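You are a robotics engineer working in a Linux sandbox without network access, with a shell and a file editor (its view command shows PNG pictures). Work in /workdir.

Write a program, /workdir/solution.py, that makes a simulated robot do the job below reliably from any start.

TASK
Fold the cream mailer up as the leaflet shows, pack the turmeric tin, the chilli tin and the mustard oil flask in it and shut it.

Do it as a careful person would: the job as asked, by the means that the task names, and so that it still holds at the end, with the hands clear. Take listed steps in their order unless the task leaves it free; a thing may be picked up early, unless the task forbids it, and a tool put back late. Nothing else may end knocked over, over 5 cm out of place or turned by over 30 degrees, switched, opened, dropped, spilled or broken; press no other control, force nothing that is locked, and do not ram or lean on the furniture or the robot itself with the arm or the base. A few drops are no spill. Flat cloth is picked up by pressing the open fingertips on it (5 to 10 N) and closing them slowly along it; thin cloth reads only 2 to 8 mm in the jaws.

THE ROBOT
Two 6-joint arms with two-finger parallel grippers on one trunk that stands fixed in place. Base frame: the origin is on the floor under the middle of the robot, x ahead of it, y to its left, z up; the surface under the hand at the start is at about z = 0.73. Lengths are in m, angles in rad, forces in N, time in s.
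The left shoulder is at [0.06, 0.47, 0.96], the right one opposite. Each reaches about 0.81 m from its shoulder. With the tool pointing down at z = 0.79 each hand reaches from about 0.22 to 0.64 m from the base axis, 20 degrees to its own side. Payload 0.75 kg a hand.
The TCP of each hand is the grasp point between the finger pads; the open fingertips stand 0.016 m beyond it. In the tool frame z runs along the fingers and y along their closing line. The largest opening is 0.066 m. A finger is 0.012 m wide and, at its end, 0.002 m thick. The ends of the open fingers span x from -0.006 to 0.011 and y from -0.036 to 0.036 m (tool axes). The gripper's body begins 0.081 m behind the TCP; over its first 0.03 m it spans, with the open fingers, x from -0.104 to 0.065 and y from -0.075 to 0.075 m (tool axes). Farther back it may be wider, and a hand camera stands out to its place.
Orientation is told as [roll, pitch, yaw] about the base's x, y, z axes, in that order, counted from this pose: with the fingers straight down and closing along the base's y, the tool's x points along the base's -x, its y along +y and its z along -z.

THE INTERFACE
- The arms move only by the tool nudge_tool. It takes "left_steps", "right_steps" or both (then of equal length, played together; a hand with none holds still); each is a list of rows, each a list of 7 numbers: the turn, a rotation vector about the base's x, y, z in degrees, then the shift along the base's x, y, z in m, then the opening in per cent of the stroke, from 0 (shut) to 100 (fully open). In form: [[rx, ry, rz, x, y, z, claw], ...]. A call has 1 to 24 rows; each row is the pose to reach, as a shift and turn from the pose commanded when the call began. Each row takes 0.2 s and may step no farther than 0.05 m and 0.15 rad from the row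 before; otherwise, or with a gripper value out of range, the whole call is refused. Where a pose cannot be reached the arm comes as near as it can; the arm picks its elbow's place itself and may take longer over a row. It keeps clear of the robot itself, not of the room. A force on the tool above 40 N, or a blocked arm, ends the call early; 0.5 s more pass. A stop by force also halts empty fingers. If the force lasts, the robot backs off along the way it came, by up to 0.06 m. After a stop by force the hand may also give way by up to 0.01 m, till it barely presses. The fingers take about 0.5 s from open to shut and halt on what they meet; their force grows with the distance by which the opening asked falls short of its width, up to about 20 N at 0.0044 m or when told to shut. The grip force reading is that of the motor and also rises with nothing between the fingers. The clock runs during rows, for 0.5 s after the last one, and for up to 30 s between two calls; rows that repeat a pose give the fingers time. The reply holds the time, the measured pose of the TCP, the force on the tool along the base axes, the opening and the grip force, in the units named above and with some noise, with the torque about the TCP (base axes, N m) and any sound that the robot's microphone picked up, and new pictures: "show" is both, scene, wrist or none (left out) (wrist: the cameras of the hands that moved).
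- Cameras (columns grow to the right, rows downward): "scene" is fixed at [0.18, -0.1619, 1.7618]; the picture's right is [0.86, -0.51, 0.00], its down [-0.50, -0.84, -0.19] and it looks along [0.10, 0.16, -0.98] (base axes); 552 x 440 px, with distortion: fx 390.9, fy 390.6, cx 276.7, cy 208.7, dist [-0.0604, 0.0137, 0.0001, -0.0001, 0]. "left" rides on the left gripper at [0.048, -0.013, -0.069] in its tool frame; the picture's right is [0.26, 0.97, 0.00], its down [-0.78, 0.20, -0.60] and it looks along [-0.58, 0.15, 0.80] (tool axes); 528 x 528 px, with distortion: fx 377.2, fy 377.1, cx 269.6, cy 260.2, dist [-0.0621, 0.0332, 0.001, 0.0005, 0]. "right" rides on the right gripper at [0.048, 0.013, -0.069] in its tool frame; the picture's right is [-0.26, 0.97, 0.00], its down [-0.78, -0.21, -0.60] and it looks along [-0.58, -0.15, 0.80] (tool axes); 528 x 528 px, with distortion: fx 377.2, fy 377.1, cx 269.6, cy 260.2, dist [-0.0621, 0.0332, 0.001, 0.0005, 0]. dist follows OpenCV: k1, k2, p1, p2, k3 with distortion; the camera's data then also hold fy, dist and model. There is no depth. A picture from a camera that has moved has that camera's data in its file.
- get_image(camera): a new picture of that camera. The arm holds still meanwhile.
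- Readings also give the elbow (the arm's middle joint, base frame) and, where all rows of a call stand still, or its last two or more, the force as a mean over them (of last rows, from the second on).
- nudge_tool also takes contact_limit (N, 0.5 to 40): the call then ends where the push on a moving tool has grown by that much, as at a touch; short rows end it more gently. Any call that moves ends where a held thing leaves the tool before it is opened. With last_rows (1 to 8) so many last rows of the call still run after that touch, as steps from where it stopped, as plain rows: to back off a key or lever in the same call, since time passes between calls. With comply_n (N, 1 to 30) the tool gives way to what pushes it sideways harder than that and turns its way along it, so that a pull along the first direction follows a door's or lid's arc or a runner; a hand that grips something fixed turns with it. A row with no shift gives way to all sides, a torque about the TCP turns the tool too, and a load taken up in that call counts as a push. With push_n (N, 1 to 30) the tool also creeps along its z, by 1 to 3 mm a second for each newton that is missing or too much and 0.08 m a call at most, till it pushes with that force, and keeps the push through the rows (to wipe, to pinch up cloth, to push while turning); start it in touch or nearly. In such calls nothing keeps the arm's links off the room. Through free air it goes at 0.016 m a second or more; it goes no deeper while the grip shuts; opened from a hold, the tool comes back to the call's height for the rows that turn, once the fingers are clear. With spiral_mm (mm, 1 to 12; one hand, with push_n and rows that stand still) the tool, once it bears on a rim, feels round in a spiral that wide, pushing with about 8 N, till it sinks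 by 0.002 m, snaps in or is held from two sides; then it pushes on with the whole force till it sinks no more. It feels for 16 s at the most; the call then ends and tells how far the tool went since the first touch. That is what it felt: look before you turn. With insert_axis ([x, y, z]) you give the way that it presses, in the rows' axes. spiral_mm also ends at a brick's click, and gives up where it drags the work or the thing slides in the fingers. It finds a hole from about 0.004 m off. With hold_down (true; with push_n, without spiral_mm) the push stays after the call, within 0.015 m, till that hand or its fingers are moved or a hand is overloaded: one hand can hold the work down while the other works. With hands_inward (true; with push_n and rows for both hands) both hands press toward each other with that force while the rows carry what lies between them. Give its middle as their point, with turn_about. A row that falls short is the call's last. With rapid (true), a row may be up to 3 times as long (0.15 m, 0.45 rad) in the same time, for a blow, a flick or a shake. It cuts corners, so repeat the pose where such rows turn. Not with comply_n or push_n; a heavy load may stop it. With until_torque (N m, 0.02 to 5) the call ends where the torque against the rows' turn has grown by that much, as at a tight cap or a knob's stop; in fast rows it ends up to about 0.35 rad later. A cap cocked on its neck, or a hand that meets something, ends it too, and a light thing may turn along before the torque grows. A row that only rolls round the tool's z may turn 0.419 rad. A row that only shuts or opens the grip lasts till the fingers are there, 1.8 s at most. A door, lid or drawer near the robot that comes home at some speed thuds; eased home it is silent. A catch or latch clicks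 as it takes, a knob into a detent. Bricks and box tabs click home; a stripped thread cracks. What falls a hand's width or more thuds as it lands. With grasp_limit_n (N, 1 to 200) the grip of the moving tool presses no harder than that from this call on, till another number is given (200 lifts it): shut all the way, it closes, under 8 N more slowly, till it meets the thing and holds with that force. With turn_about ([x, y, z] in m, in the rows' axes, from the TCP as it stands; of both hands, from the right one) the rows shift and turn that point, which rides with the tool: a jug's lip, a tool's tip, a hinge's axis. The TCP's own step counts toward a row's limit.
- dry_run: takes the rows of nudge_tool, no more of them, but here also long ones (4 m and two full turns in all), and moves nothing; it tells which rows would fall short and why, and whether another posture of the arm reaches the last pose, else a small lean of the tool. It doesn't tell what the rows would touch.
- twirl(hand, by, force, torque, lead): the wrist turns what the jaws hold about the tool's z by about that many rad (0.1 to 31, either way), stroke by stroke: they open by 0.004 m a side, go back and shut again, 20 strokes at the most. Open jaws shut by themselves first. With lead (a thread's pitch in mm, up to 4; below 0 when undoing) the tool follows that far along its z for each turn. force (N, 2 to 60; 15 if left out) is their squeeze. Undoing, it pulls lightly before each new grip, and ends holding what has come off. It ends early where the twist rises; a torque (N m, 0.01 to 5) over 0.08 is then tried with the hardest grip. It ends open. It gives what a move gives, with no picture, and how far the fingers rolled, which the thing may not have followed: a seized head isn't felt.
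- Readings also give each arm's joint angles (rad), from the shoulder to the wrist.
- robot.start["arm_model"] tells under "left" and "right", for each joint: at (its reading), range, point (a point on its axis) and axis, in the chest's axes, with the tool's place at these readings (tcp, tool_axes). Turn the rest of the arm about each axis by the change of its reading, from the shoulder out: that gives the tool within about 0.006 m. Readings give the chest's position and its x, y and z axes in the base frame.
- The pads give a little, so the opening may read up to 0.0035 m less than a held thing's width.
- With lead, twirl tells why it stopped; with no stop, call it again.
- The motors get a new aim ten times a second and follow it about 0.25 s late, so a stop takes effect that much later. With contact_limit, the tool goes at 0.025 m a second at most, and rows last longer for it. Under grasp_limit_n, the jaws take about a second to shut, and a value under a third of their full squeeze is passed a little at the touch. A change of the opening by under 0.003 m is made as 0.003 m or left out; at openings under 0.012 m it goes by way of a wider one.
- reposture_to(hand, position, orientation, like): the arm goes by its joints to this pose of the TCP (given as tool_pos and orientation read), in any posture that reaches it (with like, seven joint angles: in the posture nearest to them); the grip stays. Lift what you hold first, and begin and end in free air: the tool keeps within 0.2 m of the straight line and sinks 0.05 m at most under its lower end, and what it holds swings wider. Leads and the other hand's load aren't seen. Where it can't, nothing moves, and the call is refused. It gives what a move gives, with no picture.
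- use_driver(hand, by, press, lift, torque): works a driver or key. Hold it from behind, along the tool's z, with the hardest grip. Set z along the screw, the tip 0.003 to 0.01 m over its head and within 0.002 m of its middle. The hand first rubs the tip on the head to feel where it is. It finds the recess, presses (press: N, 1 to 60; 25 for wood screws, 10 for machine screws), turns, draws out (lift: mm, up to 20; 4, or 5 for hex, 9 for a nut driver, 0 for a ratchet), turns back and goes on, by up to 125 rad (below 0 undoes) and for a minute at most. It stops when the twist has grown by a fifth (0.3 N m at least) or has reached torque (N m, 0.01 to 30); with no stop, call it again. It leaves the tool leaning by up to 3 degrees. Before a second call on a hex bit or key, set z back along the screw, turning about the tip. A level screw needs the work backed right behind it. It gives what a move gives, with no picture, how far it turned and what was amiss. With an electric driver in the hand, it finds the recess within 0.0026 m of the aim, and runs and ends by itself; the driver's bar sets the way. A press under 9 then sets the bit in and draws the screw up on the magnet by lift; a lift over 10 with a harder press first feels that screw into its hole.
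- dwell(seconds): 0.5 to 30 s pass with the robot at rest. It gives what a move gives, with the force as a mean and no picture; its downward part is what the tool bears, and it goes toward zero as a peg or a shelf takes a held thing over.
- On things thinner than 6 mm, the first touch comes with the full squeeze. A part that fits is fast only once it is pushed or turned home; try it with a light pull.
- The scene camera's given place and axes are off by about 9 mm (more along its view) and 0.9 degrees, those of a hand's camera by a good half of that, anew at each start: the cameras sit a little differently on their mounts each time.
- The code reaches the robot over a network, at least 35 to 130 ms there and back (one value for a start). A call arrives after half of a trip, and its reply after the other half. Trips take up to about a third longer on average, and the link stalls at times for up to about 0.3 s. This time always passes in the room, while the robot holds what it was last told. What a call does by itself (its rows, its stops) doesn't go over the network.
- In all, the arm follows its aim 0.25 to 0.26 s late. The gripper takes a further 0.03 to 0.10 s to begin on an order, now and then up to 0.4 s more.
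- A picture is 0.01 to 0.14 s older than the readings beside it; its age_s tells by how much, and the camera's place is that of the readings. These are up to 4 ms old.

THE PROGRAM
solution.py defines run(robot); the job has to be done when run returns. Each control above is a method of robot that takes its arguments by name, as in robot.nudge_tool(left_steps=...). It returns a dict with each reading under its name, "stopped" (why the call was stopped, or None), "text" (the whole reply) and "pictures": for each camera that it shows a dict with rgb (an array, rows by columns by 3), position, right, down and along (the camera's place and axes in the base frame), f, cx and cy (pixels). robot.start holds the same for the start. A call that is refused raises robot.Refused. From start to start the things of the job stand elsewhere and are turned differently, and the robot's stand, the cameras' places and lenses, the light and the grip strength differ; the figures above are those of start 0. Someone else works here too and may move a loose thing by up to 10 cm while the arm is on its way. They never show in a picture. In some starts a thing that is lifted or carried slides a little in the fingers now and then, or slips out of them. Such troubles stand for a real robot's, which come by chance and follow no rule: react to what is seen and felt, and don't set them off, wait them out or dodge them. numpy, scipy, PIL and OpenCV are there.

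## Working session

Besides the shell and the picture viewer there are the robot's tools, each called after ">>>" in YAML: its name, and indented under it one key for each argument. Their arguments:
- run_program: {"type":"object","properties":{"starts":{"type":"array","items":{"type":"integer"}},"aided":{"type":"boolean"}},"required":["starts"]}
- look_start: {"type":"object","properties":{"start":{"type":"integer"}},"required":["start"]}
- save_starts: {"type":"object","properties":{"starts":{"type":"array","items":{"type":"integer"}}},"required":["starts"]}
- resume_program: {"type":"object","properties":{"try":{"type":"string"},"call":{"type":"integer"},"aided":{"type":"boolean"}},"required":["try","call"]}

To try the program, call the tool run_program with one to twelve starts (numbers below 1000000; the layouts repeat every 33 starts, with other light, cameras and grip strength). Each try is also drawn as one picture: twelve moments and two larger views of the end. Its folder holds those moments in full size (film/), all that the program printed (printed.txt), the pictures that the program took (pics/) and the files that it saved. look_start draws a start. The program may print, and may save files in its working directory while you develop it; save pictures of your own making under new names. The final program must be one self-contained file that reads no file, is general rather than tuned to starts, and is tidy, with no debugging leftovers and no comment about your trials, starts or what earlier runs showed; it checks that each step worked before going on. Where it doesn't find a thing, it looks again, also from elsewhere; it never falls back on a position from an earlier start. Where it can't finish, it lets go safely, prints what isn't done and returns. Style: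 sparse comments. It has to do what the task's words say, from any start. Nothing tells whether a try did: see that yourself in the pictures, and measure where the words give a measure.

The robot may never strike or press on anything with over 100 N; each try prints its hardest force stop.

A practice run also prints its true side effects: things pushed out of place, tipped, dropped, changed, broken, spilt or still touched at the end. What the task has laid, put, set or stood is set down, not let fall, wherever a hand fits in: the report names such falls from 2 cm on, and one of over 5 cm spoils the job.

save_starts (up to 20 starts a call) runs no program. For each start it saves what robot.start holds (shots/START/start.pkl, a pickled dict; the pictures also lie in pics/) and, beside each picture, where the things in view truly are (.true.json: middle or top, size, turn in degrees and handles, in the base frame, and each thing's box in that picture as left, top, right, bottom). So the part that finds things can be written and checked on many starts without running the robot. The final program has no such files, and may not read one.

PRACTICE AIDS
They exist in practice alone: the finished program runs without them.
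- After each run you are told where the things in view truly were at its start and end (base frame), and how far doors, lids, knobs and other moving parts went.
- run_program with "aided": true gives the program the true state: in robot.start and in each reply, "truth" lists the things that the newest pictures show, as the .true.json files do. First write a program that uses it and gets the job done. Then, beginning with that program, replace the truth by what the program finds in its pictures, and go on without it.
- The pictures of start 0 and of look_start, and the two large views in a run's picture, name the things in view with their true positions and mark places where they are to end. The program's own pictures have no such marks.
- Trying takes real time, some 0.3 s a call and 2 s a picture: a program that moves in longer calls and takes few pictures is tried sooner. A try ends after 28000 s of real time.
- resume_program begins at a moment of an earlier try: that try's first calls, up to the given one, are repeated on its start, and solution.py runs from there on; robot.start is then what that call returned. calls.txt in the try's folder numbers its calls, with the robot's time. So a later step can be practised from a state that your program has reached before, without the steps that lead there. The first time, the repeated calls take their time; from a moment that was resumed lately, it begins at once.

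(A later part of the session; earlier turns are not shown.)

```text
truly, parts that move: cream mailer right outer wall turns from 90 (shut) to 0 (open) degrees: 0 at the start, 0 to 90.7 on the way, 89.5 at the end; cream mailer right wall top turns from 90 (shut) to 0 (open) degrees: -0 at the start, -0 to 91.7 on the way, 87.5 at the end; cream mailer right front ear turns from 90 (shut) to 0 (open) degrees: -0 at the start, -25.6 to 161.3 on the way, 89.4 at the end; cream mailer right back ear turns from 90 (shut) to 0 (open) degrees: 0 at the start, -0.9 to 164.6 on the way, 89.5 at the end; cream mailer right inner wall turns from 90 (shut) to 0 (open) degrees: -0 at the start, -0 to 107.7 on the way, 91.7 at the end; cream mailer front wall turns from 90 (shut) to 0 (open) degrees: 0 at the start, 0 to 148.3 on the way, 89 at the end; cream mailer back wall turns from 90 (shut) to 0 (open) degrees: -0 at the start, -0.1 to 143.8 on the way, 91.4 at the end; cream mailer left inner wall turns from 90 (shut) to 0 (open) degrees: -0 at the start, -0 to 107.2 on the way, 83.5 at the end
The mailer is folded, packed and shut.

start 1012: the program ran to its end; ended at 839 s after 364 calls; force stops 0; side effects: none; picture: runs/076_start1012/film.png
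truly, at the start (base frame, m): cream mailer middle [0.248, -0.02, 0.743], turned -90.0 degrees; turmeric tin middle [0.279, 0.313, 0.755], turned -20.0 degrees; cream mailer inside top [0.252, -0.02, 0.744], turned -90.0 degrees; chilli tin middle [0.448, 0.179, 0.755], turned 90.0 degrees; mustard oil flask middle [0.357, -0.21, 0.752], turned -162.0 degrees; cream mailer left back ear middle [0.323, 0.09, 0.743], turned to 0.0 degrees (shut 90.0, open 0.0); cream mailer left lid wing middle [0.402, 0.082, 0.743], turned to 0.0 degrees (shut 90.0, open 0.0); cream mailer left inner wall middle [0.248, 0.153, 0.743], turned to -0.0 degrees (shut 90.0, open 0.0); cream mailer right back ear middle [0.323, -0.13, 0.743], turned to 0.0 degrees (shut 90.0, open 0.0); cream mailer left wall top middle [0.248, 0.125, 0.743], turned to -0.0 degrees (shut 90.0, open 0.0); cream mailer right lid wing middle [0.402, -0.122, 0.743], turned to 0.0 degrees (shut 90.0, open 0.0); cream mailer left outer wall middle [0.248, 0.097, 0.743], turned to 0.0 degrees (shut 90.0, open 0.0); cream mailer right outer wall middle [0.248, -0.137, 0.743], turned to 0.0 degrees (shut 90.0, open 0.0); cream mailer right wall top middle [0.248, -0.165, 0.743], turned to -0.0 degrees (shut 90.0, open 0.0); cream mailer back wall middle [0.325, -0.02, 0.743], turned to -0.0 degrees (shut 90.0, open 0.0); cream mailer right inner wall middle [0.248, -0.193, 0.743], turned to -0.0 degrees (shut 90.0, open 0.0)
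truly, at the end (base frame, m): cream mailer inside top [0.336, -0.013, 0.744], turned -88.0 degrees; cream mailer right wall top middle [0.334, -0.102, 0.795], turned to 89.6 degrees (shut 90.0, open 0.0); cream mailer left wall top middle [0.329, 0.075, 0.795], turned to 96.8 degrees (shut 90.0, open 0.0); cream mailer right outer wall middle [0.334, -0.104, 0.769], turned to 89.5 degrees (shut 90.0, open 0.0); cream mailer right lid wing middle [0.333, -0.095, 0.774], turned to 92.1 degrees (shut 90.0, open 0.0); cream mailer left outer wall middle [0.329, 0.078, 0.769], turned to 89.5 degrees (shut 90.0, open 0.0); cream mailer left lid wing middle [0.328, 0.068, 0.774], turned to 91.9 degrees (shut 90.0, open 0.0); cream mailer right inner wall middle [0.334, -0.099, 0.77], turned to 89.6 degrees (shut 90.0, open 0.0); cream mailer left inner wall middle [0.329, 0.072, 0.769], turned to 82.4 degrees (shut 90.0, open 0.0); cream mailer lid middle [0.331, -0.013, 0.793], turned to 90.8 degrees (shut 90.0, open 0.0); cream mailer front wall middle [0.28, -0.015, 0.769], turned to 89.0 degrees (shut 90.0, open 0.0); cream mailer tuck flap middle [0.282, -0.015, 0.768], turned to 88.8 degrees (shut 90.0, open 0.0); cream mailer back wall middle [0.382, -0.012, 0.769], turned to 91.4 degrees (shut 90.0, open 0.0); blue styling board middle [0.313, -0.02, 0.736], turned -90.0 degrees; mailer leaflet middle [0.658, 0.096, 0.863], turned -89.0 degrees; red towel middle [0.471, 0.478, 0.755], its own corners [[0.564, 0.406, 0.731], [0.457, 0.498, 0.731], [0.421, 0.412, 0.731], [0.552, 0.522, 0.731]], 21% lying open
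truly, parts that move: cream mailer left back ear turns from 90 (shut) to 0 (open) degrees: 0 at the start, -6.4 to 166.9 on the way, 89.5 at the end; cream mailer left lid wing turns from 90 (shut) to 0 (open) degrees: 0 at the start, 0 to 172 on the way, 91.9 at the end; cream mailer left inner wall turns from 90 (shut) to 0 (open) degrees: -0 at the start, -0 to 106 on the way, 82.4 at the end; cream mailer right back ear turns from 90 (shut) to 0 (open) degrees: 0 at the start, -0.9 to 167.1 on the way, 89.5 at the end; cream mailer left wall top turns from 90 (shut) to 0 (open) degrees: -0 at the start, -1.3 to 103.2 on the way, 96.8 at the end; cream mailer right lid wing turns from 90 (shut) to 0 (open) degrees: 0 at the start, -10.3 to 164.1 on the way, 92.1 at the end; cream mailer left outer wall turns from 90 (shut) to 0 (open) degrees: 0 at the start, -1.4 to 90.5 on the way, 89.5 at the end; cream mailer right outer wall turns from 90 (shut) to 0 (open) degrees: 0 at the start, -0.1 to 90.6 on the way, 89.5 at the end
The mailer is folded, packed and shut.

start 1015: the program ran to its end; ended at 793 s after 327 calls; force stops 0; side effects: none; picture: runs/076_start1015/film.png
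truly, at the start (base frame, m): cream mailer middle [0.348, -0.02, 0.743], turned -90.0 degrees; turmeric tin middle [0.336, 0.342, 0.755], turned 175.0 degrees; cream mailer inside top [0.352, -0.02, 0.744], turned -90.0 degrees; chilli tin middle [0.527, 0.176, 0.755], turned -114.0 degrees; mustard oil flask middle [0.332, -0.258, 0.752], turned 46.0 degrees; cream mailer right front ear middle [0.273, -0.13, 0.743], turned to -0.0 degrees (shut 90.0, open 0.0); cream mailer front wall middle [0.271, -0.02, 0.743], turned to 0.0 degrees (shut 90.0, open 0.0); cream mailer left inner wall middle [0.348, 0.153, 0.743], turned to -0.0 degrees (shut 90.0, open 0.0); cream mailer left wall top middle [0.348, 0.125, 0.743], turned to -0.0 degrees (shut 90.0, open 0.0); cream mailer right outer wall middle [0.348, -0.137, 0.743], turned to 0.0 degrees (shut 90.0, open 0.0); cream mailer left outer wall middle [0.348, 0.097, 0.743], turned to 0.0 degrees (shut 90.0, open 0.0); cream mailer left front ear middle [0.273, 0.09, 0.743], turned to -0.0 degrees (shut 90.0, open 0.0); cream mailer right wall top middle [0.348, -0.165, 0.743], turned to -0.0 degrees (shut 90.0, open 0.0); cream mailer right inner wall middle [0.348, -0.193, 0.743], turned to -0.0 degrees (shut 90.0, open 0.0); cream mailer left back ear middle [0.423, 0.09, 0.743], turned to 0.0 degrees (shut 90.0, open 0.0); cream mailer right back ear middle [0.423, -0.13, 0.743], turned to 0.0 degrees (shut 90.0, open 0.0)
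truly, at the end (base frame, m): cream mailer left wall top middle [0.329, 0.082, 0.795], turned to 95.7 degrees (shut 90.0, open 0.0); cream mailer right wall top middle [0.337, -0.096, 0.795], turned to 87.4 degrees (shut 90.0, open 0.0); cream mailer left outer wall middle [0.329, 0.084, 0.769], turned to 89.5 degrees (shut 90.0, open 0.0); cream mailer left lid wing middle [0.328, 0.075, 0.774], turned to 92.6 degrees (shut 90.0, open 0.0); cream mailer right outer wall middle [0.337, -0.098, 0.769], turned to 89.5 degrees (shut 90.0, open 0.0); cream mailer right lid wing middle [0.335, -0.089, 0.774], turned to 91.7 degrees (shut 90.0, open 0.0); cream mailer left inner wall middle [0.329, 0.079, 0.769], turned to 83.5 degrees (shut 90.0, open 0.0); cream mailer right inner wall middle [0.336, -0.093, 0.77], turned to 91.7 degrees (shut 90.0, open 0.0); cream mailer lid middle [0.333, -0.007, 0.793], turned to 90.8 degrees (shut 90.0, open 0.0); cream mailer back wall middle [0.383, -0.005, 0.769], turned to 91.4 degrees (shut 90.0, open 0.0); cream mailer front wall middle [0.281, -0.009, 0.769], turned to 89.0 degrees (shut 90.0, open 0.0); cream mailer tuck flap middle [0.283, -0.009, 0.768], turned to 88.8 degrees (shut 90.0, open 0.0); blue styling board middle [0.413, -0.02, 0.736], turned -90.0 degrees; red towel middle [0.571, 0.478, 0.755], its own corners [[0.664, 0.406, 0.731], [0.557, 0.498, 0.731], [0.521, 0.412, 0.731], [0.652, 0.522, 0.731]], 21% lying open
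truly, parts that move: cream mailer right front ear turns from 90 (shut) to 0 (open) degrees: -0 at the start, -25.8 to 163.3 on the way, 89.4 at the end; cream mailer front wall turns from 90 (shut) to 0 (open) degrees: 0 at the start, 0 to 148.3 on the way, 89 at the end; cream mailer left inner wall turns from 90 (shut) to 0 (open) degrees: -0 at the start, -0 to 106.4 on the way, 83.5 at the end; cream mailer left wall top turns from 90 (shut) to 0 (open) degrees: -0 at the start, -1.4 to 102.9 on the way, 95.7 at the end; cream mailer right outer wall turns from 90 (shut) to 0 (open) degrees: 0 at the start, 0 to 90.8 on the way, 89.5 at the end; cream mailer left outer wall turns from 90 (shut) to 0 (open) degrees: 0 at the start, -1.4 to 90.5 on the way, 89.5 at the end; cream mailer left front ear turns from 90 (shut) to 0 (open) degrees: -0 at the start, -25.8 to 162.6 on the way, 89.4 at the end; cream mailer right wall top turns from 90 (shut) to 0 (open) degrees: -0 at the start, -0 to 88.5 on the way, 87.4 at the end
The mailer is folded, packed and shut.

start 1017: the program ran to its end; ended at 850 s after 348 calls; force stops 0; side effects: none; picture: runs/076_start1017/film.png
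truly, at the start (base frame, m): cream mailer middle [0.348, -0.02, 0.743], turned -90.0 degrees; turmeric tin middle [0.393, 0.322, 0.755], turned -62.0 degrees; cream mailer inside top [0.352, -0.02, 0.744], turned -90.0 degrees; chilli tin middle [0.507, 0.146, 0.755], turned -103.0 degrees; mustard oil flask middle [0.46, -0.275, 0.752], turned -24.0 degrees; cream mailer left inner wall middle [0.348, 0.153, 0.743], turned to -0.0 degrees (shut 90.0, open 0.0); cream mailer left wall top middle [0.348, 0.125, 0.743], turned to -0.0 degrees (shut 90.0, open 0.0); cream mailer left back ear middle [0.423, 0.09, 0.743], turned to 0.0 degrees (shut 90.0, open 0.0); cream mailer left outer wall middle [0.348, 0.097, 0.743], turned to 0.0 degrees (shut 90.0, open 0.0); cream mailer right front ear middle [0.273, -0.13, 0.743], turned to -0.0 degrees (shut 90.0, open 0.0); cream mailer front wall middle [0.271, -0.02, 0.743], turned to 0.0 degrees (shut 90.0, open 0.0); cream mailer left lid wing middle [0.502, 0.082, 0.743], turned to 0.0 degrees (shut 90.0, open 0.0); cream mailer left front ear middle [0.273, 0.09, 0.743], turned to -0.0 degrees (shut 90.0, open 0.0); cream mailer right outer wall middle [0.348, -0.137, 0.743], turned to 0.0 degrees (shut 90.0, open 0.0); cream mailer right wall top middle [0.348, -0.165, 0.743], turned to -0.0 degrees (shut 90.0, open 0.0); cream mailer right inner wall middle [0.348, -0.193, 0.743], turned to -0.0 degrees (shut 90.0, open 0.0)
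truly, at the end (base frame, m): cream mailer middle [0.331, -0.019, 0.743], turned -90.0 degrees; cream mailer left wall top middle [0.33, 0.07, 0.795], turned to 95.9 degrees (shut 90.0, open 0.0); cream mailer right wall top middle [0.332, -0.107, 0.795], turned to 86.7 degrees (shut 90.0, open 0.0); cream mailer left outer wall middle [0.33, 0.072, 0.769], turned to 89.5 degrees (shut 90.0, open 0.0); cream mailer right outer wall middle [0.332, -0.11, 0.769], turned to 89.5 degrees (shut 90.0, open 0.0); cream mailer left lid wing middle [0.329, 0.063, 0.774], turned to 93.5 degrees (shut 90.0, open 0.0); cream mailer right lid wing middle [0.331, -0.101, 0.774], turned to 91.8 degrees (shut 90.0, open 0.0); cream mailer left inner wall middle [0.33, 0.067, 0.769], turned to 83.3 degrees (shut 90.0, open 0.0); cream mailer right inner wall middle [0.332, -0.105, 0.77], turned to 92.5 degrees (shut 90.0, open 0.0); cream mailer lid middle [0.331, -0.019, 0.793], turned to 90.9 degrees (shut 90.0, open 0.0); cream mailer back wall middle [0.381, -0.018, 0.769], turned to 91.5 degrees (shut 90.0, open 0.0); cream mailer front wall middle [0.28, -0.019, 0.769], turned to 89.0 degrees (shut 90.0, open 0.0); cream mailer tuck flap middle [0.282, -0.019, 0.768], turned to 88.6 degrees (shut 90.0, open 0.0); blue styling board middle [0.413, -0.02, 0.736], turned -90.0 degrees; red towel middle [0.571, 0.478, 0.755], its own corners [[0.664, 0.406, 0.731], [0.557, 0.498, 0.731], [0.521, 0.412, 0.731], [0.652, 0.522, 0.731]], 21% lying open
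truly, parts that move: cream mailer left inner wall turns from 90 (shut) to 0 (open) degrees: -0 at the start, -0 to 107.4 on the way, 83.3 at the end; cream mailer left wall top turns from 90 (shut) to 0 (open) degrees: -0 at the start, -1.4 to 102.9 on the way, 95.9 at the end; cream mailer left back ear turns from 90 (shut) to 0 (open) degrees: 0 at the start, -8 to 168.1 on the way, 89.5 at the end; cream mailer left outer wall turns from 90 (shut) to 0 (open) degrees: 0 at the start, -1.5 to 90.5 on the way, 89.5 at the end; cream mailer right front ear turns from 90 (shut) to 0 (open) degrees: -0 at the start, -24.3 to 160.5 on the way, 89.4 at the end; cream mailer front wall turns from 90 (shut) to 0 (open) degrees: 0 at the start, 0 to 147.8 on the way, 89 at the end; cream mailer left lid wing turns from 90 (shut) to 0 (open) degrees: 0 at the start, 0 to 166.3 on the way, 93.5 at the end; cream mailer left front ear turns from 90 (shut) to 0 (open) degrees: -0 at the start, -24.3 to 161.6 on the way, 89.4 at the end
The mailer is folded, packed and shut.

start 1020: the program ran to its end; ended at 678 s after 288 calls; force stops 0; side effects: none; picture: runs/076_start1020/film.png
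truly, at the start (base frame, m): cream mailer middle [0.348, -0.02, 0.743], turned -90.0 degrees; turmeric tin middle [0.368, 0.302, 0.755], turned -3.0 degrees; cream mailer inside top [0.352, -0.02, 0.744], turned -90.0 degrees; chilli tin middle [0.535, 0.209, 0.755], turned 108.0 degrees; mustard oil flask middle [0.394, -0.36, 0.752], turned -35.0 degrees; cream mailer left inner wall middle [0.348, 0.153, 0.743], turned to -0.0 degrees (shut 90.0, open 0.0); cream mailer left wall top middle [0.348, 0.125, 0.743], turned to -0.0 degrees (shut 90.0, open 0.0); cream mailer left outer wall middle [0.348, 0.097, 0.743], turned to 0.0 degrees (shut 90.0, open 0.0); cream mailer left back ear middle [0.423, 0.09, 0.743], turned to 0.0 degrees (shut 90.0, open 0.0); cream mailer left front ear middle [0.273, 0.09, 0.743], turned to -0.0 degrees (shut 90.0, open 0.0); cream mailer left lid wing middle [0.502, 0.082, 0.743], turned to 0.0 degrees (shut 90.0, open 0.0); cream mailer right outer wall middle [0.348, -0.137, 0.743], turned to 0.0 degrees (shut 90.0, open 0.0); cream mailer right wall top middle [0.348, -0.165, 0.743], turned to -0.0 degrees (shut 90.0, open 0.0); cream mailer right front ear middle [0.273, -0.13, 0.743], turned to -0.0 degrees (shut 90.0, open 0.0); cream mailer right inner wall middle [0.348, -0.193, 0.743], turned to -0.0 degrees (shut 90.0, open 0.0); cream mailer right back ear middle [0.423, -0.13, 0.743], turned to 0.0 degrees (shut 90.0, open 0.0)
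truly, at the end (base frame, m): cream mailer middle [0.342, -0.012, 0.743], turned -89.0 degrees; cream mailer right wall top middle [0.343, -0.101, 0.795], turned to 89.8 degrees (shut 90.0, open 0.0); cream mailer left wall top middle [0.341, 0.077, 0.795], turned to 96.7 degrees (shut 90.0, open 0.0); cream mailer right outer wall middle [0.343, -0.103, 0.769], turned to 89.5 degrees (shut 90.0, open 0.0); cream mailer right lid wing middle [0.342, -0.094, 0.774], turned to 92.6 degrees (shut 90.0, open 0.0); cream mailer right inner wall middle [0.343, -0.098, 0.77], turned to 89.4 degrees (shut 90.0, open 0.0); cream mailer left outer wall middle [0.341, 0.079, 0.769], turned to 89.5 degrees (shut 90.0, open 0.0); cream mailer left lid wing middle [0.34, 0.069, 0.774], turned to 92.3 degrees (shut 90.0, open 0.0); cream mailer left inner wall middle [0.341, 0.074, 0.769], turned to 82.4 degrees (shut 90.0, open 0.0); cream mailer lid middle [0.341, -0.012, 0.793], turned to 90.9 degrees (shut 90.0, open 0.0); cream mailer front wall middle [0.29, -0.013, 0.769], turned to 89.0 degrees (shut 90.0, open 0.0); cream mailer tuck flap middle [0.292, -0.013, 0.768], turned to 88.6 degrees (shut 90.0, open 0.0); cream mailer back wall middle [0.392, -0.012, 0.769], turned to 91.5 degrees (shut 90.0, open 0.0); blue styling board middle [0.413, -0.02, 0.736], turned -90.0 degrees; red towel middle [0.571, 0.478, 0.755], its own corners [[0.664, 0.406, 0.731], [0.557, 0.498, 0.731], [0.521, 0.412, 0.731], [0.652, 0.522, 0.731]], 21% lying open; mailer leaflet middle [0.757, 0.051, 0.863], turned -78.0 degrees
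truly, parts that move: cream mailer left inner wall turns from 90 (shut) to 0 (open) degrees: -0 at the start, -0 to 106.5 on the way, 82.4 at the end; cream mailer left wall top turns from 90 (shut) to 0 (open) degrees: -0 at the start, -1.4 to 102.9 on the way, 96.7 at the end; cream mailer left outer wall turns from 90 (shut) to 0 (open) degrees: 0 at the start, -1.5 to 90.5 on the way, 89.5 at the end; cream mailer left back ear turns from 90 (shut) to 0 (open) degrees: 0 at the start, -9 to 166.5 on the way, 89.5 at the end; cream mailer left front ear turns from 90 (shut) to 0 (open) degrees: -0 at the start, -26.1 to 163.3 on the way, 89.4 at the end; cream mailer left lid wing turns from 90 (shut) to 0 (open) degrees: 0 at the start, 0 to 164.4 on the way, 92.3 at the end; cream mailer right outer wall turns from 90 (shut) to 0 (open) degrees: 0 at the start, 0 to 90.8 on the way, 89.5 at the end; cream mailer right wall top turns from 90 (shut) to 0 (open) degrees: -0 at the start, -0 to 94.7 on the way, 89.8 at the end
The mailer is folded, packed and shut.

start 1023: the program ran to its end; ended at 698 s after 293 calls; force stops 0; side effects: none; picture: runs/076_start1023/film.png
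truly, at the start (base frame, m): cream mailer middle [0.348, -0.02, 0.743], turned -90.0 degrees; turmeric tin middle [0.337, 0.279, 0.755], turned 24.0 degrees; cream mailer inside top [0.352, -0.02, 0.744], turned -90.0 degrees; chilli tin middle [0.468, 0.283, 0.755], turned 62.0 degrees; mustard oil flask middle [0.382, -0.343, 0.752], turned 34.0 degrees; cream mailer left inner wall middle [0.348, 0.153, 0.743], turned to -0.0 degrees (shut 90.0, open 0.0); cream mailer left wall top middle [0.348, 0.125, 0.743], turned to -0.0 degrees (shut 90.0, open 0.0); cream mailer left outer wall middle [0.348, 0.097, 0.743], turned to 0.0 degrees (shut 90.0, open 0.0); cream mailer left back ear middle [0.423, 0.09, 0.743], turned to 0.0 degrees (shut 90.0, open 0.0); cream mailer left lid wing middle [0.502, 0.082, 0.743], turned to 0.0 degrees (shut 90.0, open 0.0); cream mailer left front ear middle [0.273, 0.09, 0.743], turned to -0.0 degrees (shut 90.0, open 0.0); cream mailer front wall middle [0.271, -0.02, 0.743], turned to 0.0 degrees (shut 90.0, open 0.0); cream mailer right front ear middle [0.273, -0.13, 0.743], turned to -0.0 degrees (shut 90.0, open 0.0); cream mailer right outer wall middle [0.348, -0.137, 0.743], turned to 0.0 degrees (shut 90.0, open 0.0); cream mailer right wall top middle [0.348, -0.165, 0.743], turned to -0.0 degrees (shut 90.0, open 0.0); cream mailer right inner wall middle [0.348, -0.193, 0.743], turned to -0.0 degrees (shut 90.0, open 0.0)
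truly, at the end (base frame, m): cream mailer right wall top middle [0.335, -0.105, 0.795], turned to 95.7 degrees (shut 90.0, open 0.0); cream mailer left wall top middle [0.334, 0.072, 0.795], turned to 95.8 degrees (shut 90.0, open 0.0); cream mailer right outer wall middle [0.335, -0.107, 0.769], turned to 89.5 degrees (shut 90.0, open 0.0); cream mailer right lid wing middle [0.334, -0.098, 0.774], turned to 92.7 degrees (shut 90.0, open 0.0); cream mailer right inner wall middle [0.335, -0.102, 0.769], turned to 83.5 degrees (shut 90.0, open 0.0); cream mailer left outer wall middle [0.334, 0.075, 0.769], turned to 89.5 degrees (shut 90.0, open 0.0); cream mailer left lid wing middle [0.333, 0.065, 0.774], turned to 93.0 degrees (shut 90.0, open 0.0); cream mailer left inner wall middle [0.334, 0.07, 0.769], turned to 83.4 degrees (shut 90.0, open 0.0); cream mailer lid middle [0.334, -0.016, 0.793], turned to 90.8 degrees (shut 90.0, open 0.0); cream mailer front wall middle [0.283, -0.017, 0.769], turned to 89.0 degrees (shut 90.0, open 0.0); cream mailer tuck flap middle [0.285, -0.017, 0.768], turned to 88.8 degrees (shut 90.0, open 0.0); cream mailer back wall middle [0.385, -0.016, 0.769], turned to 91.5 degrees (shut 90.0, open 0.0); blue styling board middle [0.413, -0.02, 0.736], turned -90.0 degrees; red towel middle [0.571, 0.478, 0.755], its own corners [[0.664, 0.406, 0.731], [0.557, 0.498, 0.731], [0.521, 0.412, 0.731], [0.652, 0.522, 0.731]], 21% lying open; mailer leaflet middle [0.738, 0.008, 0.863], turned -92.0 degrees
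truly, parts that move: cream mailer left inner wall turns from 90 (shut) to 0 (open) degrees: -0 at the start, -0 to 106.9 on the way, 83.4 at the end; cream mailer left wall top turns from 90 (shut) to 0 (open) degrees: -0 at the start, -1.4 to 102.8 on the way, 95.8 at the end; cream mailer left outer wall turns from 90 (shut) to 0 (open) degrees: 0 at the start, -1.5 to 90.5 on the way, 89.5 at the end; cream mailer left back ear turns from 90 (shut) to 0 (open) degrees: 0 at the start, -6.4 to 166.9 on the way, 89.5 at the end; cream mailer left lid wing turns from 90 (shut) to 0 (open) degrees: 0 at the start, 0 to 165.6 on the way, 93 at the end; cream mailer left front ear turns from 90 (shut) to 0 (open) degrees: -0 at the start, -27.7 to 161.4 on the way, 89.4 at the end; cream mailer front wall turns from 90 (shut) to 0 (open) degrees: 0 at the start, 0 to 149.4 on the way, 89 at the end; cream mailer right front ear turns from 90 (shut) to 0 (open) degrees: -0 at the start, -27.7 to 161.4 on the way, 89.4 at the end
The mailer is folded, packed and shut.

start 1026: the program ran to its end; ended at 744 s after 323 calls; force stops 0; side effects: none; picture: runs/076_start1026/film.png
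truly, at the start (base frame, m): cream mailer middle [0.298, -0.07, 0.743], turned -90.0 degrees; turmeric tin middle [0.313, 0.175, 0.755], turned 8.0 degrees; cream mailer inside top [0.302, -0.07, 0.744], turned -90.0 degrees; chilli tin middle [0.412, 0.12, 0.755], turned 58.0 degrees; mustard oil flask middle [0.437, -0.322, 0.752], turned -148.0 degrees; cream mailer left wall top middle [0.298, 0.075, 0.743], turned to -0.0 degrees (shut 90.0, open 0.0); cream mailer left back ear middle [0.373, 0.041, 0.743], turned to 0.0 degrees (shut 90.0, open 0.0); cream mailer left outer wall middle [0.298, 0.047, 0.743], turned to 0.0 degrees (shut 90.0, open 0.0); cream mailer left inner wall middle [0.298, 0.103, 0.743], turned to -0.0 degrees (shut 90.0, open 0.0); cream mailer left lid wing middle [0.452, 0.032, 0.743], turned to 0.0 degrees (shut 90.0, open 0.0); cream mailer left front ear middle [0.223, 0.041, 0.743], turned to -0.0 degrees (shut 90.0, open 0.0); cream mailer back wall middle [0.375, -0.07, 0.743], turned to -0.0 degrees (shut 90.0, open 0.0); blue styling board middle [0.363, -0.07, 0.736], turned -90.0 degrees; cream mailer lid middle [0.451, -0.07, 0.743], turned to -0.0 degrees (shut 90.0, open 0.0); cream mailer front wall middle [0.221, -0.07, 0.743], turned to 0.0 degrees (shut 90.0, open 0.0); cream mailer right outer wall middle [0.298, -0.187, 0.743], turned to 0.0 degrees (shut 90.0, open 0.0)
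truly, at the end (base frame, m): cream mailer middle [0.327, -0.021, 0.743], turned -90.0 degrees; cream mailer right wall top middle [0.328, -0.11, 0.795], turned to 95.7 degrees (shut 90.0, open 0.0); cream mailer left wall top middle [0.326, 0.067, 0.795], turned to 95.7 degrees (shut 90.0, open 0.0); cream mailer right outer wall middle [0.328, -0.112, 0.769], turned to 89.5 degrees (shut 90.0, open 0.0); cream mailer right lid wing middle [0.327, -0.103, 0.774], turned to 93.1 degrees (shut 90.0, open 0.0); cream mailer right inner wall middle [0.328, -0.107, 0.769], turned to 83.5 degrees (shut 90.0, open 0.0); cream mailer left outer wall middle [0.326, 0.07, 0.769], turned to 89.5 degrees (shut 90.0, open 0.0); cream mailer left lid wing middle [0.325, 0.06, 0.774], turned to 92.7 degrees (shut 90.0, open 0.0); cream mailer left inner wall middle [0.326, 0.065, 0.769], turned to 83.5 degrees (shut 90.0, open 0.0); cream mailer lid middle [0.327, -0.021, 0.793], turned to 90.8 degrees (shut 90.0, open 0.0); blue styling board middle [0.363, -0.07, 0.736], turned -90.0 degrees; cream mailer back wall middle [0.377, -0.021, 0.769], turned to 91.5 degrees (shut 90.0, open 0.0); cream mailer tuck flap middle [0.278, -0.022, 0.768], turned to 88.8 degrees (shut 90.0, open 0.0); cream mailer front wall middle [0.276, -0.022, 0.769], turned to 89.0 degrees (shut 90.0, open 0.0); red towel middle [0.521, 0.428, 0.755], its own corners [[0.614, 0.356, 0.731], [0.507, 0.448, 0.731], [0.471, 0.362, 0.731], [0.601, 0.473, 0.731]], 21% lying open; mailer leaflet middle [0.69, -0.034, 0.863], turned -84.0 degrees
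truly, parts that move: cream mailer left wall top turns from 90 (shut) to 0 (open) degrees: -0 at the start, -1.3 to 103 on the way, 95.7 at the end; cream mailer left back ear turns from 90 (shut) to 0 (open) degrees: 0 at the start, -6.4 to 164.9 on the way, 89.5 at the end; cream mailer left outer wall turns from 90 (shut) to 0 (open) degrees: 0 at the start, -1.4 to 90.5 on the way, 89.5 at the end; cream mailer left inner wall turns from 90 (shut) to 0 (open) degrees: -0 at the start, -0 to 106.5 on the way, 83.5 at the end; cream mailer left lid wing turns from 90 (shut) to 0 (open) degrees: 0 at the start, 0 to 172 on the way, 92.7 at the end; cream mailer left front ear turns from 90 (shut) to 0 (open) degrees: -0 at the start, -27.7 to 164.1 on the way, 89.4 at the end; cream mailer back wall turns from 90 (shut) to 0 (open) degrees: -0 at the start, -0 to 143.5 on the way, 91.5 at the end; cream mailer lid turns from 90 (shut) to 0 (open) degrees: -0 at the start, -2.8 to 90.9 on the way, 90.8 at the end
The mailer is folded, packed and shut.

start 1029: the program ran to its end; ended at 812 s after 335 calls; force stops 0; side effects: none; picture: runs/076_start1029/film.png
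truly, at the start (base frame, m): cream mailer middle [0.398, -0.02, 0.743], turned -90.0 degrees; turmeric tin middle [0.483, 0.236, 0.755], turned 112.0 degrees; cream mailer inside top [0.402, -0.02, 0.744], turned -90.0 degrees; chilli tin middle [0.591, 0.256, 0.755], turned -99.0 degrees; mustard oil flask middle [0.441, -0.3, 0.752], turned -21.0 degrees; cream mailer right front ear middle [0.323, -0.13, 0.743], turned to -0.0 degrees (shut 90.0, open 0.0); cream mailer right outer wall middle [0.398, -0.137, 0.743], turned to 0.0 degrees (shut 90.0, open 0.0); cream mailer right wall top middle [0.398, -0.165, 0.743], turned to -0.0 degrees (shut 90.0, open 0.0); cream mailer right inner wall middle [0.398, -0.193, 0.743], turned to -0.0 degrees (shut 90.0, open 0.0); cream mailer front wall middle [0.321, -0.02, 0.743], turned to 0.0 degrees (shut 90.0, open 0.0); cream mailer right back ear middle [0.473, -0.13, 0.743], turned to 0.0 degrees (shut 90.0, open 0.0); cream mailer back wall middle [0.475, -0.02, 0.743], turned to -0.0 degrees (shut 90.0, open 0.0); blue styling board middle [0.463, -0.02, 0.736], turned -90.0 degrees; cream mailer left front ear middle [0.323, 0.09, 0.743], turned to -0.0 degrees (shut 90.0, open 0.0); cream mailer left inner wall middle [0.398, 0.153, 0.743], turned to -0.0 degrees (shut 90.0, open 0.0); cream mailer left wall top middle [0.398, 0.125, 0.743], turned to -0.0 degrees (shut 90.0, open 0.0)
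truly, at the end (base frame, m): cream mailer left wall top middle [0.331, 0.076, 0.795], turned to 96.3 degrees (shut 90.0, open 0.0); cream mailer right wall top middle [0.333, -0.102, 0.795], turned to 97.0 degrees (shut 90.0, open 0.0); cream mailer left outer wall middle [0.331, 0.078, 0.769], turned to 89.5 degrees (shut 90.0, open 0.0); cream mailer right outer wall middle [0.333, -0.104, 0.769], turned to 89.5 degrees (shut 90.0, open 0.0); cream mailer left lid wing middle [0.33, 0.069, 0.774], turned to 92.1 degrees (shut 90.0, open 0.0); cream mailer right lid wing middle [0.332, -0.094, 0.774], turned to 93.4 degrees (shut 90.0, open 0.0); cream mailer left inner wall middle [0.331, 0.073, 0.769], turned to 82.9 degrees (shut 90.0, open 0.0); cream mailer right inner wall middle [0.333, -0.099, 0.769], turned to 82.2 degrees (shut 90.0, open 0.0); cream mailer lid middle [0.332, -0.013, 0.793], turned to 90.8 degrees (shut 90.0, open 0.0); cream mailer front wall middle [0.281, -0.013, 0.769], turned to 89.0 degrees (shut 90.0, open 0.0); cream mailer tuck flap middle [0.283, -0.013, 0.768], turned to 88.8 degrees (shut 90.0, open 0.0); cream mailer back wall middle [0.382, -0.012, 0.769], turned to 91.4 degrees (shut 90.0, open 0.0); blue styling board middle [0.463, -0.02, 0.736], turned -90.0 degrees
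truly, parts that move: cream mailer right front ear turns from 90 (shut) to 0 (open) degrees: -0 at the start, -27.4 to 162.4 on the way, 89.4 at the end; cream mailer right outer wall turns from 90 (shut) to 0 (open) degrees: 0 at the start, 0 to 90.9 on the way, 89.5 at the end; cream mailer right wall top turns from 90 (shut) to 0 (open) degrees: -0 at the start, -0.5 to 97.9 on the way, 97 at the end; cream mailer right inner wall turns from 90 (shut) to 0 (open) degrees: -0 at the start, -0.6 to 107.4 on the way, 82.2 at the end; cream mailer front wall turns from 90 (shut) to 0 (open) degrees: 0 at the start, 0 to 148.9 on the way, 89 at the end; cream mailer right back ear turns from 90 (shut) to 0 (open) degrees: 0 at the start, -0.9 to 167.3 on the way, 89.5 at the end; cream mailer back wall turns from 90 (shut) to 0 (open) degrees: -0 at the start, -0 to 143.8 on the way, 91.4 at the end; cream mailer left front ear turns from 90 (shut) to 0 (open) degrees: -0 at the start, -27.4 to 161.7 on the way, 89.4 at the end
The mailer is folded, packed and shut.

start 1031: the program ran to its end; ended at 742 s after 321 calls; force stops 0; side effects: none; picture: runs/076_start1031/film.png
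truly, at the start (base frame, m): cream mailer middle [0.348, -0.07, 0.743], turned -90.0 degrees; turmeric tin middle [0.346, 0.185, 0.755], turned -146.0 degrees; cream mailer inside top [0.352, -0.07, 0.744], turned -90.0 degrees; chilli tin middle [0.49, 0.113, 0.755], turned -152.0 degrees; mustard oil flask middle [0.388, -0.37, 0.752], turned -95.0 degrees; cream mailer left inner wall middle [0.348, 0.103, 0.743], turned to -0.0 degrees (shut 90.0, open 0.0); cream mailer left wall top middle [0.348, 0.075, 0.743], turned to -0.0 degrees (shut 90.0, open 0.0); cream mailer left outer wall middle [0.348, 0.047, 0.743], turned to 0.0 degrees (shut 90.0, open 0.0); cream mailer left back ear middle [0.423, 0.041, 0.743], turned to 0.0 degrees (shut 90.0, open 0.0); cream mailer left front ear middle [0.273, 0.041, 0.743], turned to -0.0 degrees (shut 90.0, open 0.0); cream mailer left lid wing middle [0.502, 0.032, 0.743], turned to 0.0 degrees (shut 90.0, open 0.0); cream mailer right wall top middle [0.348, -0.215, 0.743], turned to -0.0 degrees (shut 90.0, open 0.0); cream mailer right outer wall middle [0.348, -0.187, 0.743], turned to 0.0 degrees (shut 90.0, open 0.0); cream mailer right inner wall middle [0.348, -0.243, 0.743], turned to -0.0 degrees (shut 90.0, open 0.0); cream mailer right back ear middle [0.423, -0.18, 0.743], turned to 0.0 degrees (shut 90.0, open 0.0); cream mailer right front ear middle [0.273, -0.18, 0.743], turned to -0.0 degrees (shut 90.0, open 0.0)
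truly, at the end (base frame, m): cream mailer left wall top middle [0.333, 0.075, 0.795], turned to 95.6 degrees (shut 90.0, open 0.0); cream mailer right wall top middle [0.332, -0.102, 0.795], turned to 87.4 degrees (shut 90.0, open 0.0); cream mailer left outer wall middle [0.333, 0.078, 0.769], turned to 89.5 degrees (shut 90.0, open 0.0); cream mailer left lid wing middle [0.332, 0.068, 0.774], turned to 93.2 degrees (shut 90.0, open 0.0); cream mailer right outer wall middle [0.332, -0.105, 0.769], turned to 89.5 degrees (shut 90.0, open 0.0); cream mailer right lid wing middle [0.331, -0.095, 0.774], turned to 92.3 degrees (shut 90.0, open 0.0); cream mailer left inner wall middle [0.333, 0.072, 0.769], turned to 83.5 degrees (shut 90.0, open 0.0); cream mailer right inner wall middle [0.332, -0.099, 0.77], turned to 91.8 degrees (shut 90.0, open 0.0); cream mailer lid middle [0.332, -0.013, 0.793], turned to 90.8 degrees (shut 90.0, open 0.0); blue styling board middle [0.413, -0.07, 0.736], turned -90.0 degrees; cream mailer back wall middle [0.383, -0.014, 0.769], turned to 91.5 degrees (shut 90.0, open 0.0); cream mailer tuck flap middle [0.283, -0.013, 0.768], turned to 88.8 degrees (shut 90.0, open 0.0); cream mailer front wall middle [0.281, -0.013, 0.769], turned to 89.0 degrees (shut 90.0, open 0.0); red towel middle [0.571, 0.428, 0.755], its own corners [[0.664, 0.356, 0.731], [0.557, 0.448, 0.731], [0.521, 0.362, 0.731], [0.651, 0.473, 0.731]], 21% lying open; mailer leaflet middle [0.75, -0.127, 0.863], turned -83.0 degrees
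truly, parts that move: cream mailer left inner wall turns from 90 (shut) to 0 (open) degrees: -0 at the start, -0.8 to 108.2 on the way, 83.5 at the end; cream mailer left wall top turns from 90 (shut) to 0 (open) degrees: -0 at the start, -1.5 to 103.1 on the way, 95.6 at the end; cream mailer left outer wall turns from 90 (shut) to 0 (open) degrees: 0 at the start, -1.5 to 90.5 on the way, 89.5 at the end; cream mailer left back ear turns from 90 (shut) to 0 (open) degrees: 0 at the start, -6.4 to 166 on the way, 89.5 at the end; cream mailer left front ear turns from 90 (shut) to 0 (open) degrees: -0 at the start, -27.7 to 163.9 on the way, 89.4 at the end; cream mailer left lid wing turns from 90 (shut) to 0 (open) degrees: 0 at the start, 0 to 166.6 on the way, 93.2 at the end; cream mailer right wall top turns from 90 (shut) to 0 (open) degrees: -0 at the start, -0 to 88.6 on the way, 87.4 at the end; cream mailer right outer wall turns from 90 (shut) to 0 (open) degrees: 0 at the start, 0 to 90.8 on the way, 89.5 at the end
The mailer is folded, packed and shut.

start 1034: the program ran to its end; ended at 772 s after 333 calls; force stops 0; side effects: none; picture: runs/076_start1034/film.png
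truly, at the start (base frame, m): cream mailer middle [0.298, -0.02, 0.743], turned -90.0 degrees; turmeric tin middle [0.287, 0.242, 0.755], turned 150.0 degrees; cream mailer inside top [0.302, -0.02, 0.744], turned -90.0 degrees; chilli tin middle [0.461, 0.164, 0.755], turned 131.0 degrees; mustard oil flask middle [0.352, -0.388, 0.752], turned -15.0 degrees; cream mailer right back ear middle [0.373, -0.13, 0.743], turned to 0.0 degrees (shut 90.0, open 0.0); cream mailer right lid wing middle [0.452, -0.122, 0.743], turned to 0.0 degrees (shut 90.0, open 0.0); cream mailer right outer wall middle [0.298, -0.137, 0.743], turned to 0.0 degrees (shut 90.0, open 0.0); cream mailer right wall top middle [0.298, -0.165, 0.743], turned to -0.0 degrees (shut 90.0, open 0.0); cream mailer right inner wall middle [0.298, -0.193, 0.743], turned to -0.0 degrees (shut 90.0, open 0.0); cream mailer back wall middle [0.375, -0.02, 0.743], turned to -0.0 degrees (shut 90.0, open 0.0); cream mailer lid middle [0.451, -0.02, 0.743], turned to -0.0 degrees (shut 90.0, open 0.0); blue styling board middle [0.363, -0.02, 0.736], turned -90.0 degrees; cream mailer left wall top middle [0.298, 0.125, 0.743], turned to -0.0 degrees (shut 90.0, open 0.0); cream mailer left outer wall middle [0.298, 0.097, 0.743], turned to 0.0 degrees (shut 90.0, open 0.0); cream mailer left back ear middle [0.373, 0.09, 0.743], turned to 0.0 degrees (shut 90.0, open 0.0)
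truly, at the end (base frame, m): cream mailer left wall top middle [0.337, 0.082, 0.795], turned to 96.6 degrees (shut 90.0, open 0.0); cream mailer right wall top middle [0.344, -0.095, 0.795], turned to 88.2 degrees (shut 90.0, open 0.0); cream mailer left outer wall middle [0.337, 0.084, 0.769], turned to 89.5 degrees (shut 90.0, open 0.0); cream mailer left lid wing middle [0.336, 0.075, 0.774], turned to 92.2 degrees (shut 90.0, open 0.0); cream mailer right outer wall middle [0.344, -0.098, 0.769], turned to 89.5 degrees (shut 90.0, open 0.0); cream mailer right lid wing middle [0.343, -0.089, 0.774], turned to 90.7 degrees (shut 90.0, open 0.0); cream mailer left inner wall middle [0.337, 0.079, 0.769], turned to 82.6 degrees (shut 90.0, open 0.0); cream mailer right inner wall middle [0.344, -0.093, 0.77], turned to 91.0 degrees (shut 90.0, open 0.0); cream mailer lid middle [0.34, -0.007, 0.793], turned to 90.8 degrees (shut 90.0, open 0.0); cream mailer back wall middle [0.391, -0.005, 0.769], turned to 91.4 degrees (shut 90.0, open 0.0); cream mailer front wall middle [0.289, -0.009, 0.769], turned to 89.1 degrees (shut 90.0, open 0.0); cream mailer tuck flap middle [0.291, -0.009, 0.768], turned to 88.7 degrees (shut 90.0, open 0.0); blue styling board middle [0.363, -0.02, 0.736], turned -90.0 degrees; red towel middle [0.521, 0.478, 0.755], its own corners [[0.614, 0.406, 0.731], [0.507, 0.498, 0.731], [0.471, 0.412, 0.731], [0.602, 0.522, 0.731]], 21% lying open; mailer leaflet middle [0.721, 0.021, 0.863], turned -100.0 degrees
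truly, parts that move: cream mailer right back ear turns from 90 (shut) to 0 (open) degrees: 0 at the start, -1.1 to 166.5 on the way, 89.5 at the end; cream mailer right lid wing turns from 90 (shut) to 0 (open) degrees: 0 at the start, -8.2 to 162.1 on the way, 90.7 at the end; cream mailer right outer wall turns from 90 (shut) to 0 (open) degrees: 0 at the start, -0.1 to 90.7 on the way, 89.5 at the end; cream mailer right wall top turns from 90 (shut) to 0 (open) degrees: -0 at the start, -0 to 89.8 on the way, 88.2 at the end; cream mailer right inner wall turns from 90 (shut) to 0 (open) degrees: -0 at the start, -0 to 107.9 on the way, 91 at the end; cream mailer back wall turns from 90 (shut) to 0 (open) degrees: -0 at the start, -0.1 to 143.6 on the way, 91.4 at the end; cream mailer lid turns from 90 (shut) to 0 (open) degrees: -0 at the start, -1.5 to 91 on the way, 90.8 at the end; cream mailer left wall top turns from 90 (shut) to 0 (open) degrees: -0 at the start, -1.5 to 103 on the way, 96.6 at the end
The mailer is folded, packed and shut.
```

```bash
cd /workdir && cat dev/ends.py && python3 dev/ends.py 076 && cp solution.py dev/good_076.py; for d in runs/076_*; do echo "== $d: $(cat $d/printed.txt | tr '\n' '|')"; done; ls runs/076_start1001
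```

```text
import sys,glob,json,numpy as np,cv2
tiles=[]
for d in sorted(glob.glob(f'/workdir/runs/{sys.argv[1]}_*')):
    sc=sorted(glob.glob(d+'/pics/*_scene.png'),key=lambda f:int(f.split('/')[-1].split('_')[0]))
    row=[]
    for f in (sc[-2],sc[-1]):
        j=json.load(open(f[:-4]+'.json')) if 'position' in json.load(open(f[:-4]+'.json')) else None
        j=j or json.load(open(sc[0][:-4]+'.json'))
        X=np.array([.338,-.015,.77])-j['position']; z=X@j['along']; u=j['cx']+j['f']*(X@j['right'])/z; v=j['cy']+j['f']*(X@j['down'])/z
        im=cv2.getRectSubPix(cv2.imread(f),(110,100),(float(u),float(v))); row.append(cv2.resize(im,None,fx=2.2,fy=2.2,interpolation=cv2.INTER_CUBIC))
    t=np.hstack(row); cv2.putText(t,d.split('start')[1],(4,18),0,.6,(0,0,255),2); tiles.append(t)
while len(tiles)%3: tiles.append(tiles[0]*0)
cv2.imwrite('/tmp/ends.png',np.vstack([np.hstack(tiles[i:i+3]) for i in range(0,len(tiles),3)]))
== runs/076_start1001: The mailer is folded, packed and shut.|
== runs/076_start1006: The mailer is folded, packed and shut.|
== runs/076_start1009: The mailer is folded, packed and shut.|
== runs/076_start1012: The mailer is folded, packed and shut.|
== runs/076_start1015: The mailer is folded, packed and shut.|
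== runs/076_start1017: The mailer is folded, packed and shut.|
== runs/076_start1020: The mailer is folded, packed and shut.|
== runs/076_start1023: The mailer is folded, packed and shut.|
== runs/076_start1026: The mailer is folded, packed and shut.|
== runs/076_start1029: The mailer is folded, packed and shut.|
== runs/076_start1031: The mailer is folded, packed and shut.|
== runs/076_start1034: The mailer is folded, packed and shut.|
calls.txt
film
film.png
pics
printed.txt
solution.py
```

View /tmp/ends.png

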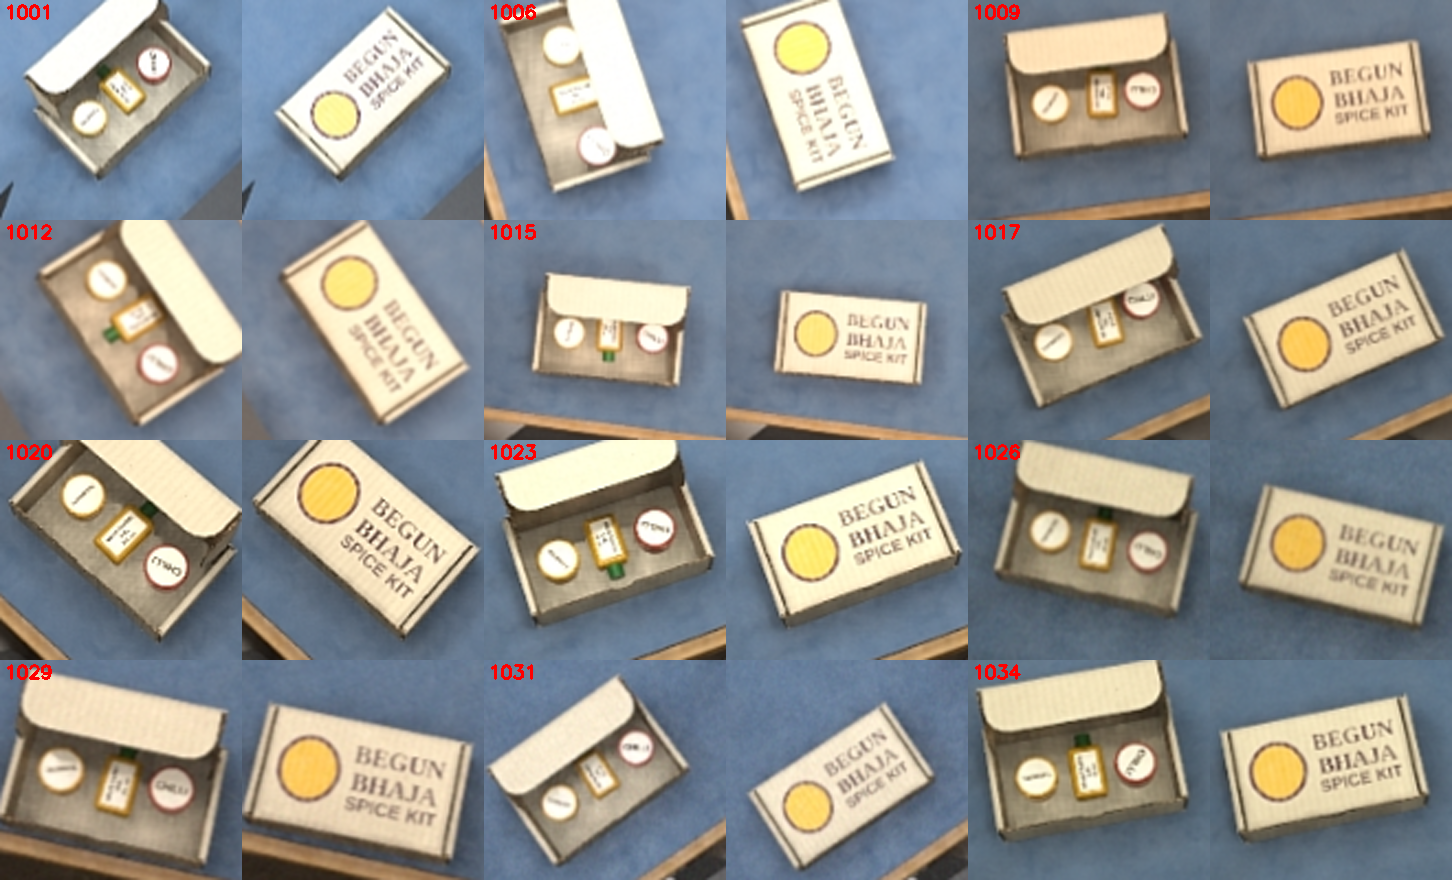

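View /workdir/runs/076_start1017/film.png

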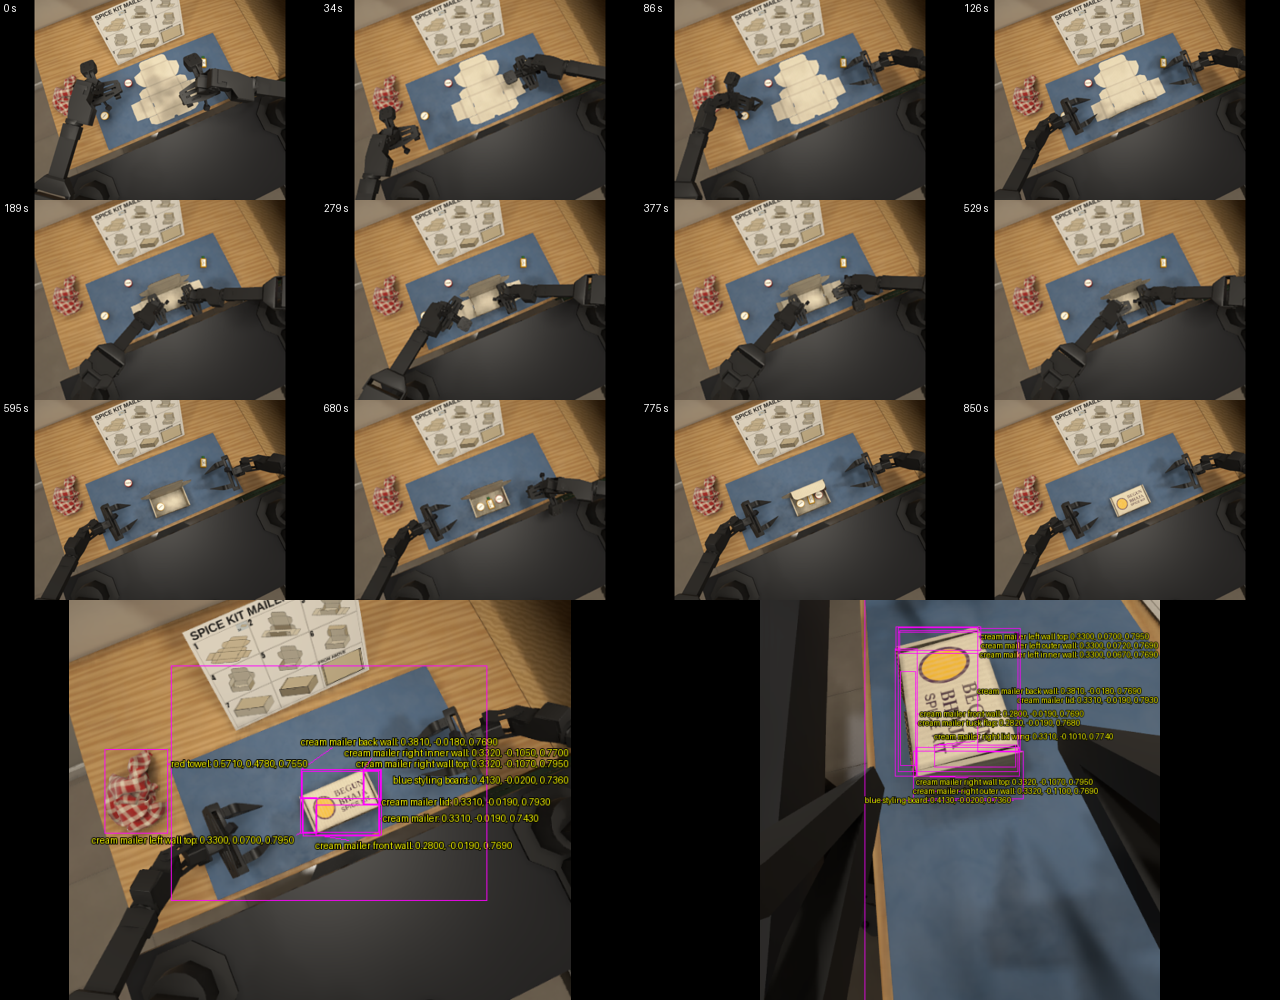

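```bash
cd /workdir && head -5 runs/076_start1017/calls.txt | cut -c1-300; echo; cat runs/076_*/calls.txt | grep -i -E "slip|left the|leaves|thud|crack|refus|block" | cut -c1-220 | sed 's/[0-9.\-]\+/#/g' | sort | uniq -c | sort -rn | head -20; cmp solution.py runs/076_start1017/solution.py && echo same; grep -n -E "truth|pickle|open\(|imwrite|imread|np\.save|np\.load|start [0-9]|trial|debug" solution.py
```

```text
1 1.6 s reposture_to
2 3.6 s reposture_to
3 3.7 s get_image
4 6.7 s nudge_tool
5 6.8 s get_image

same
```

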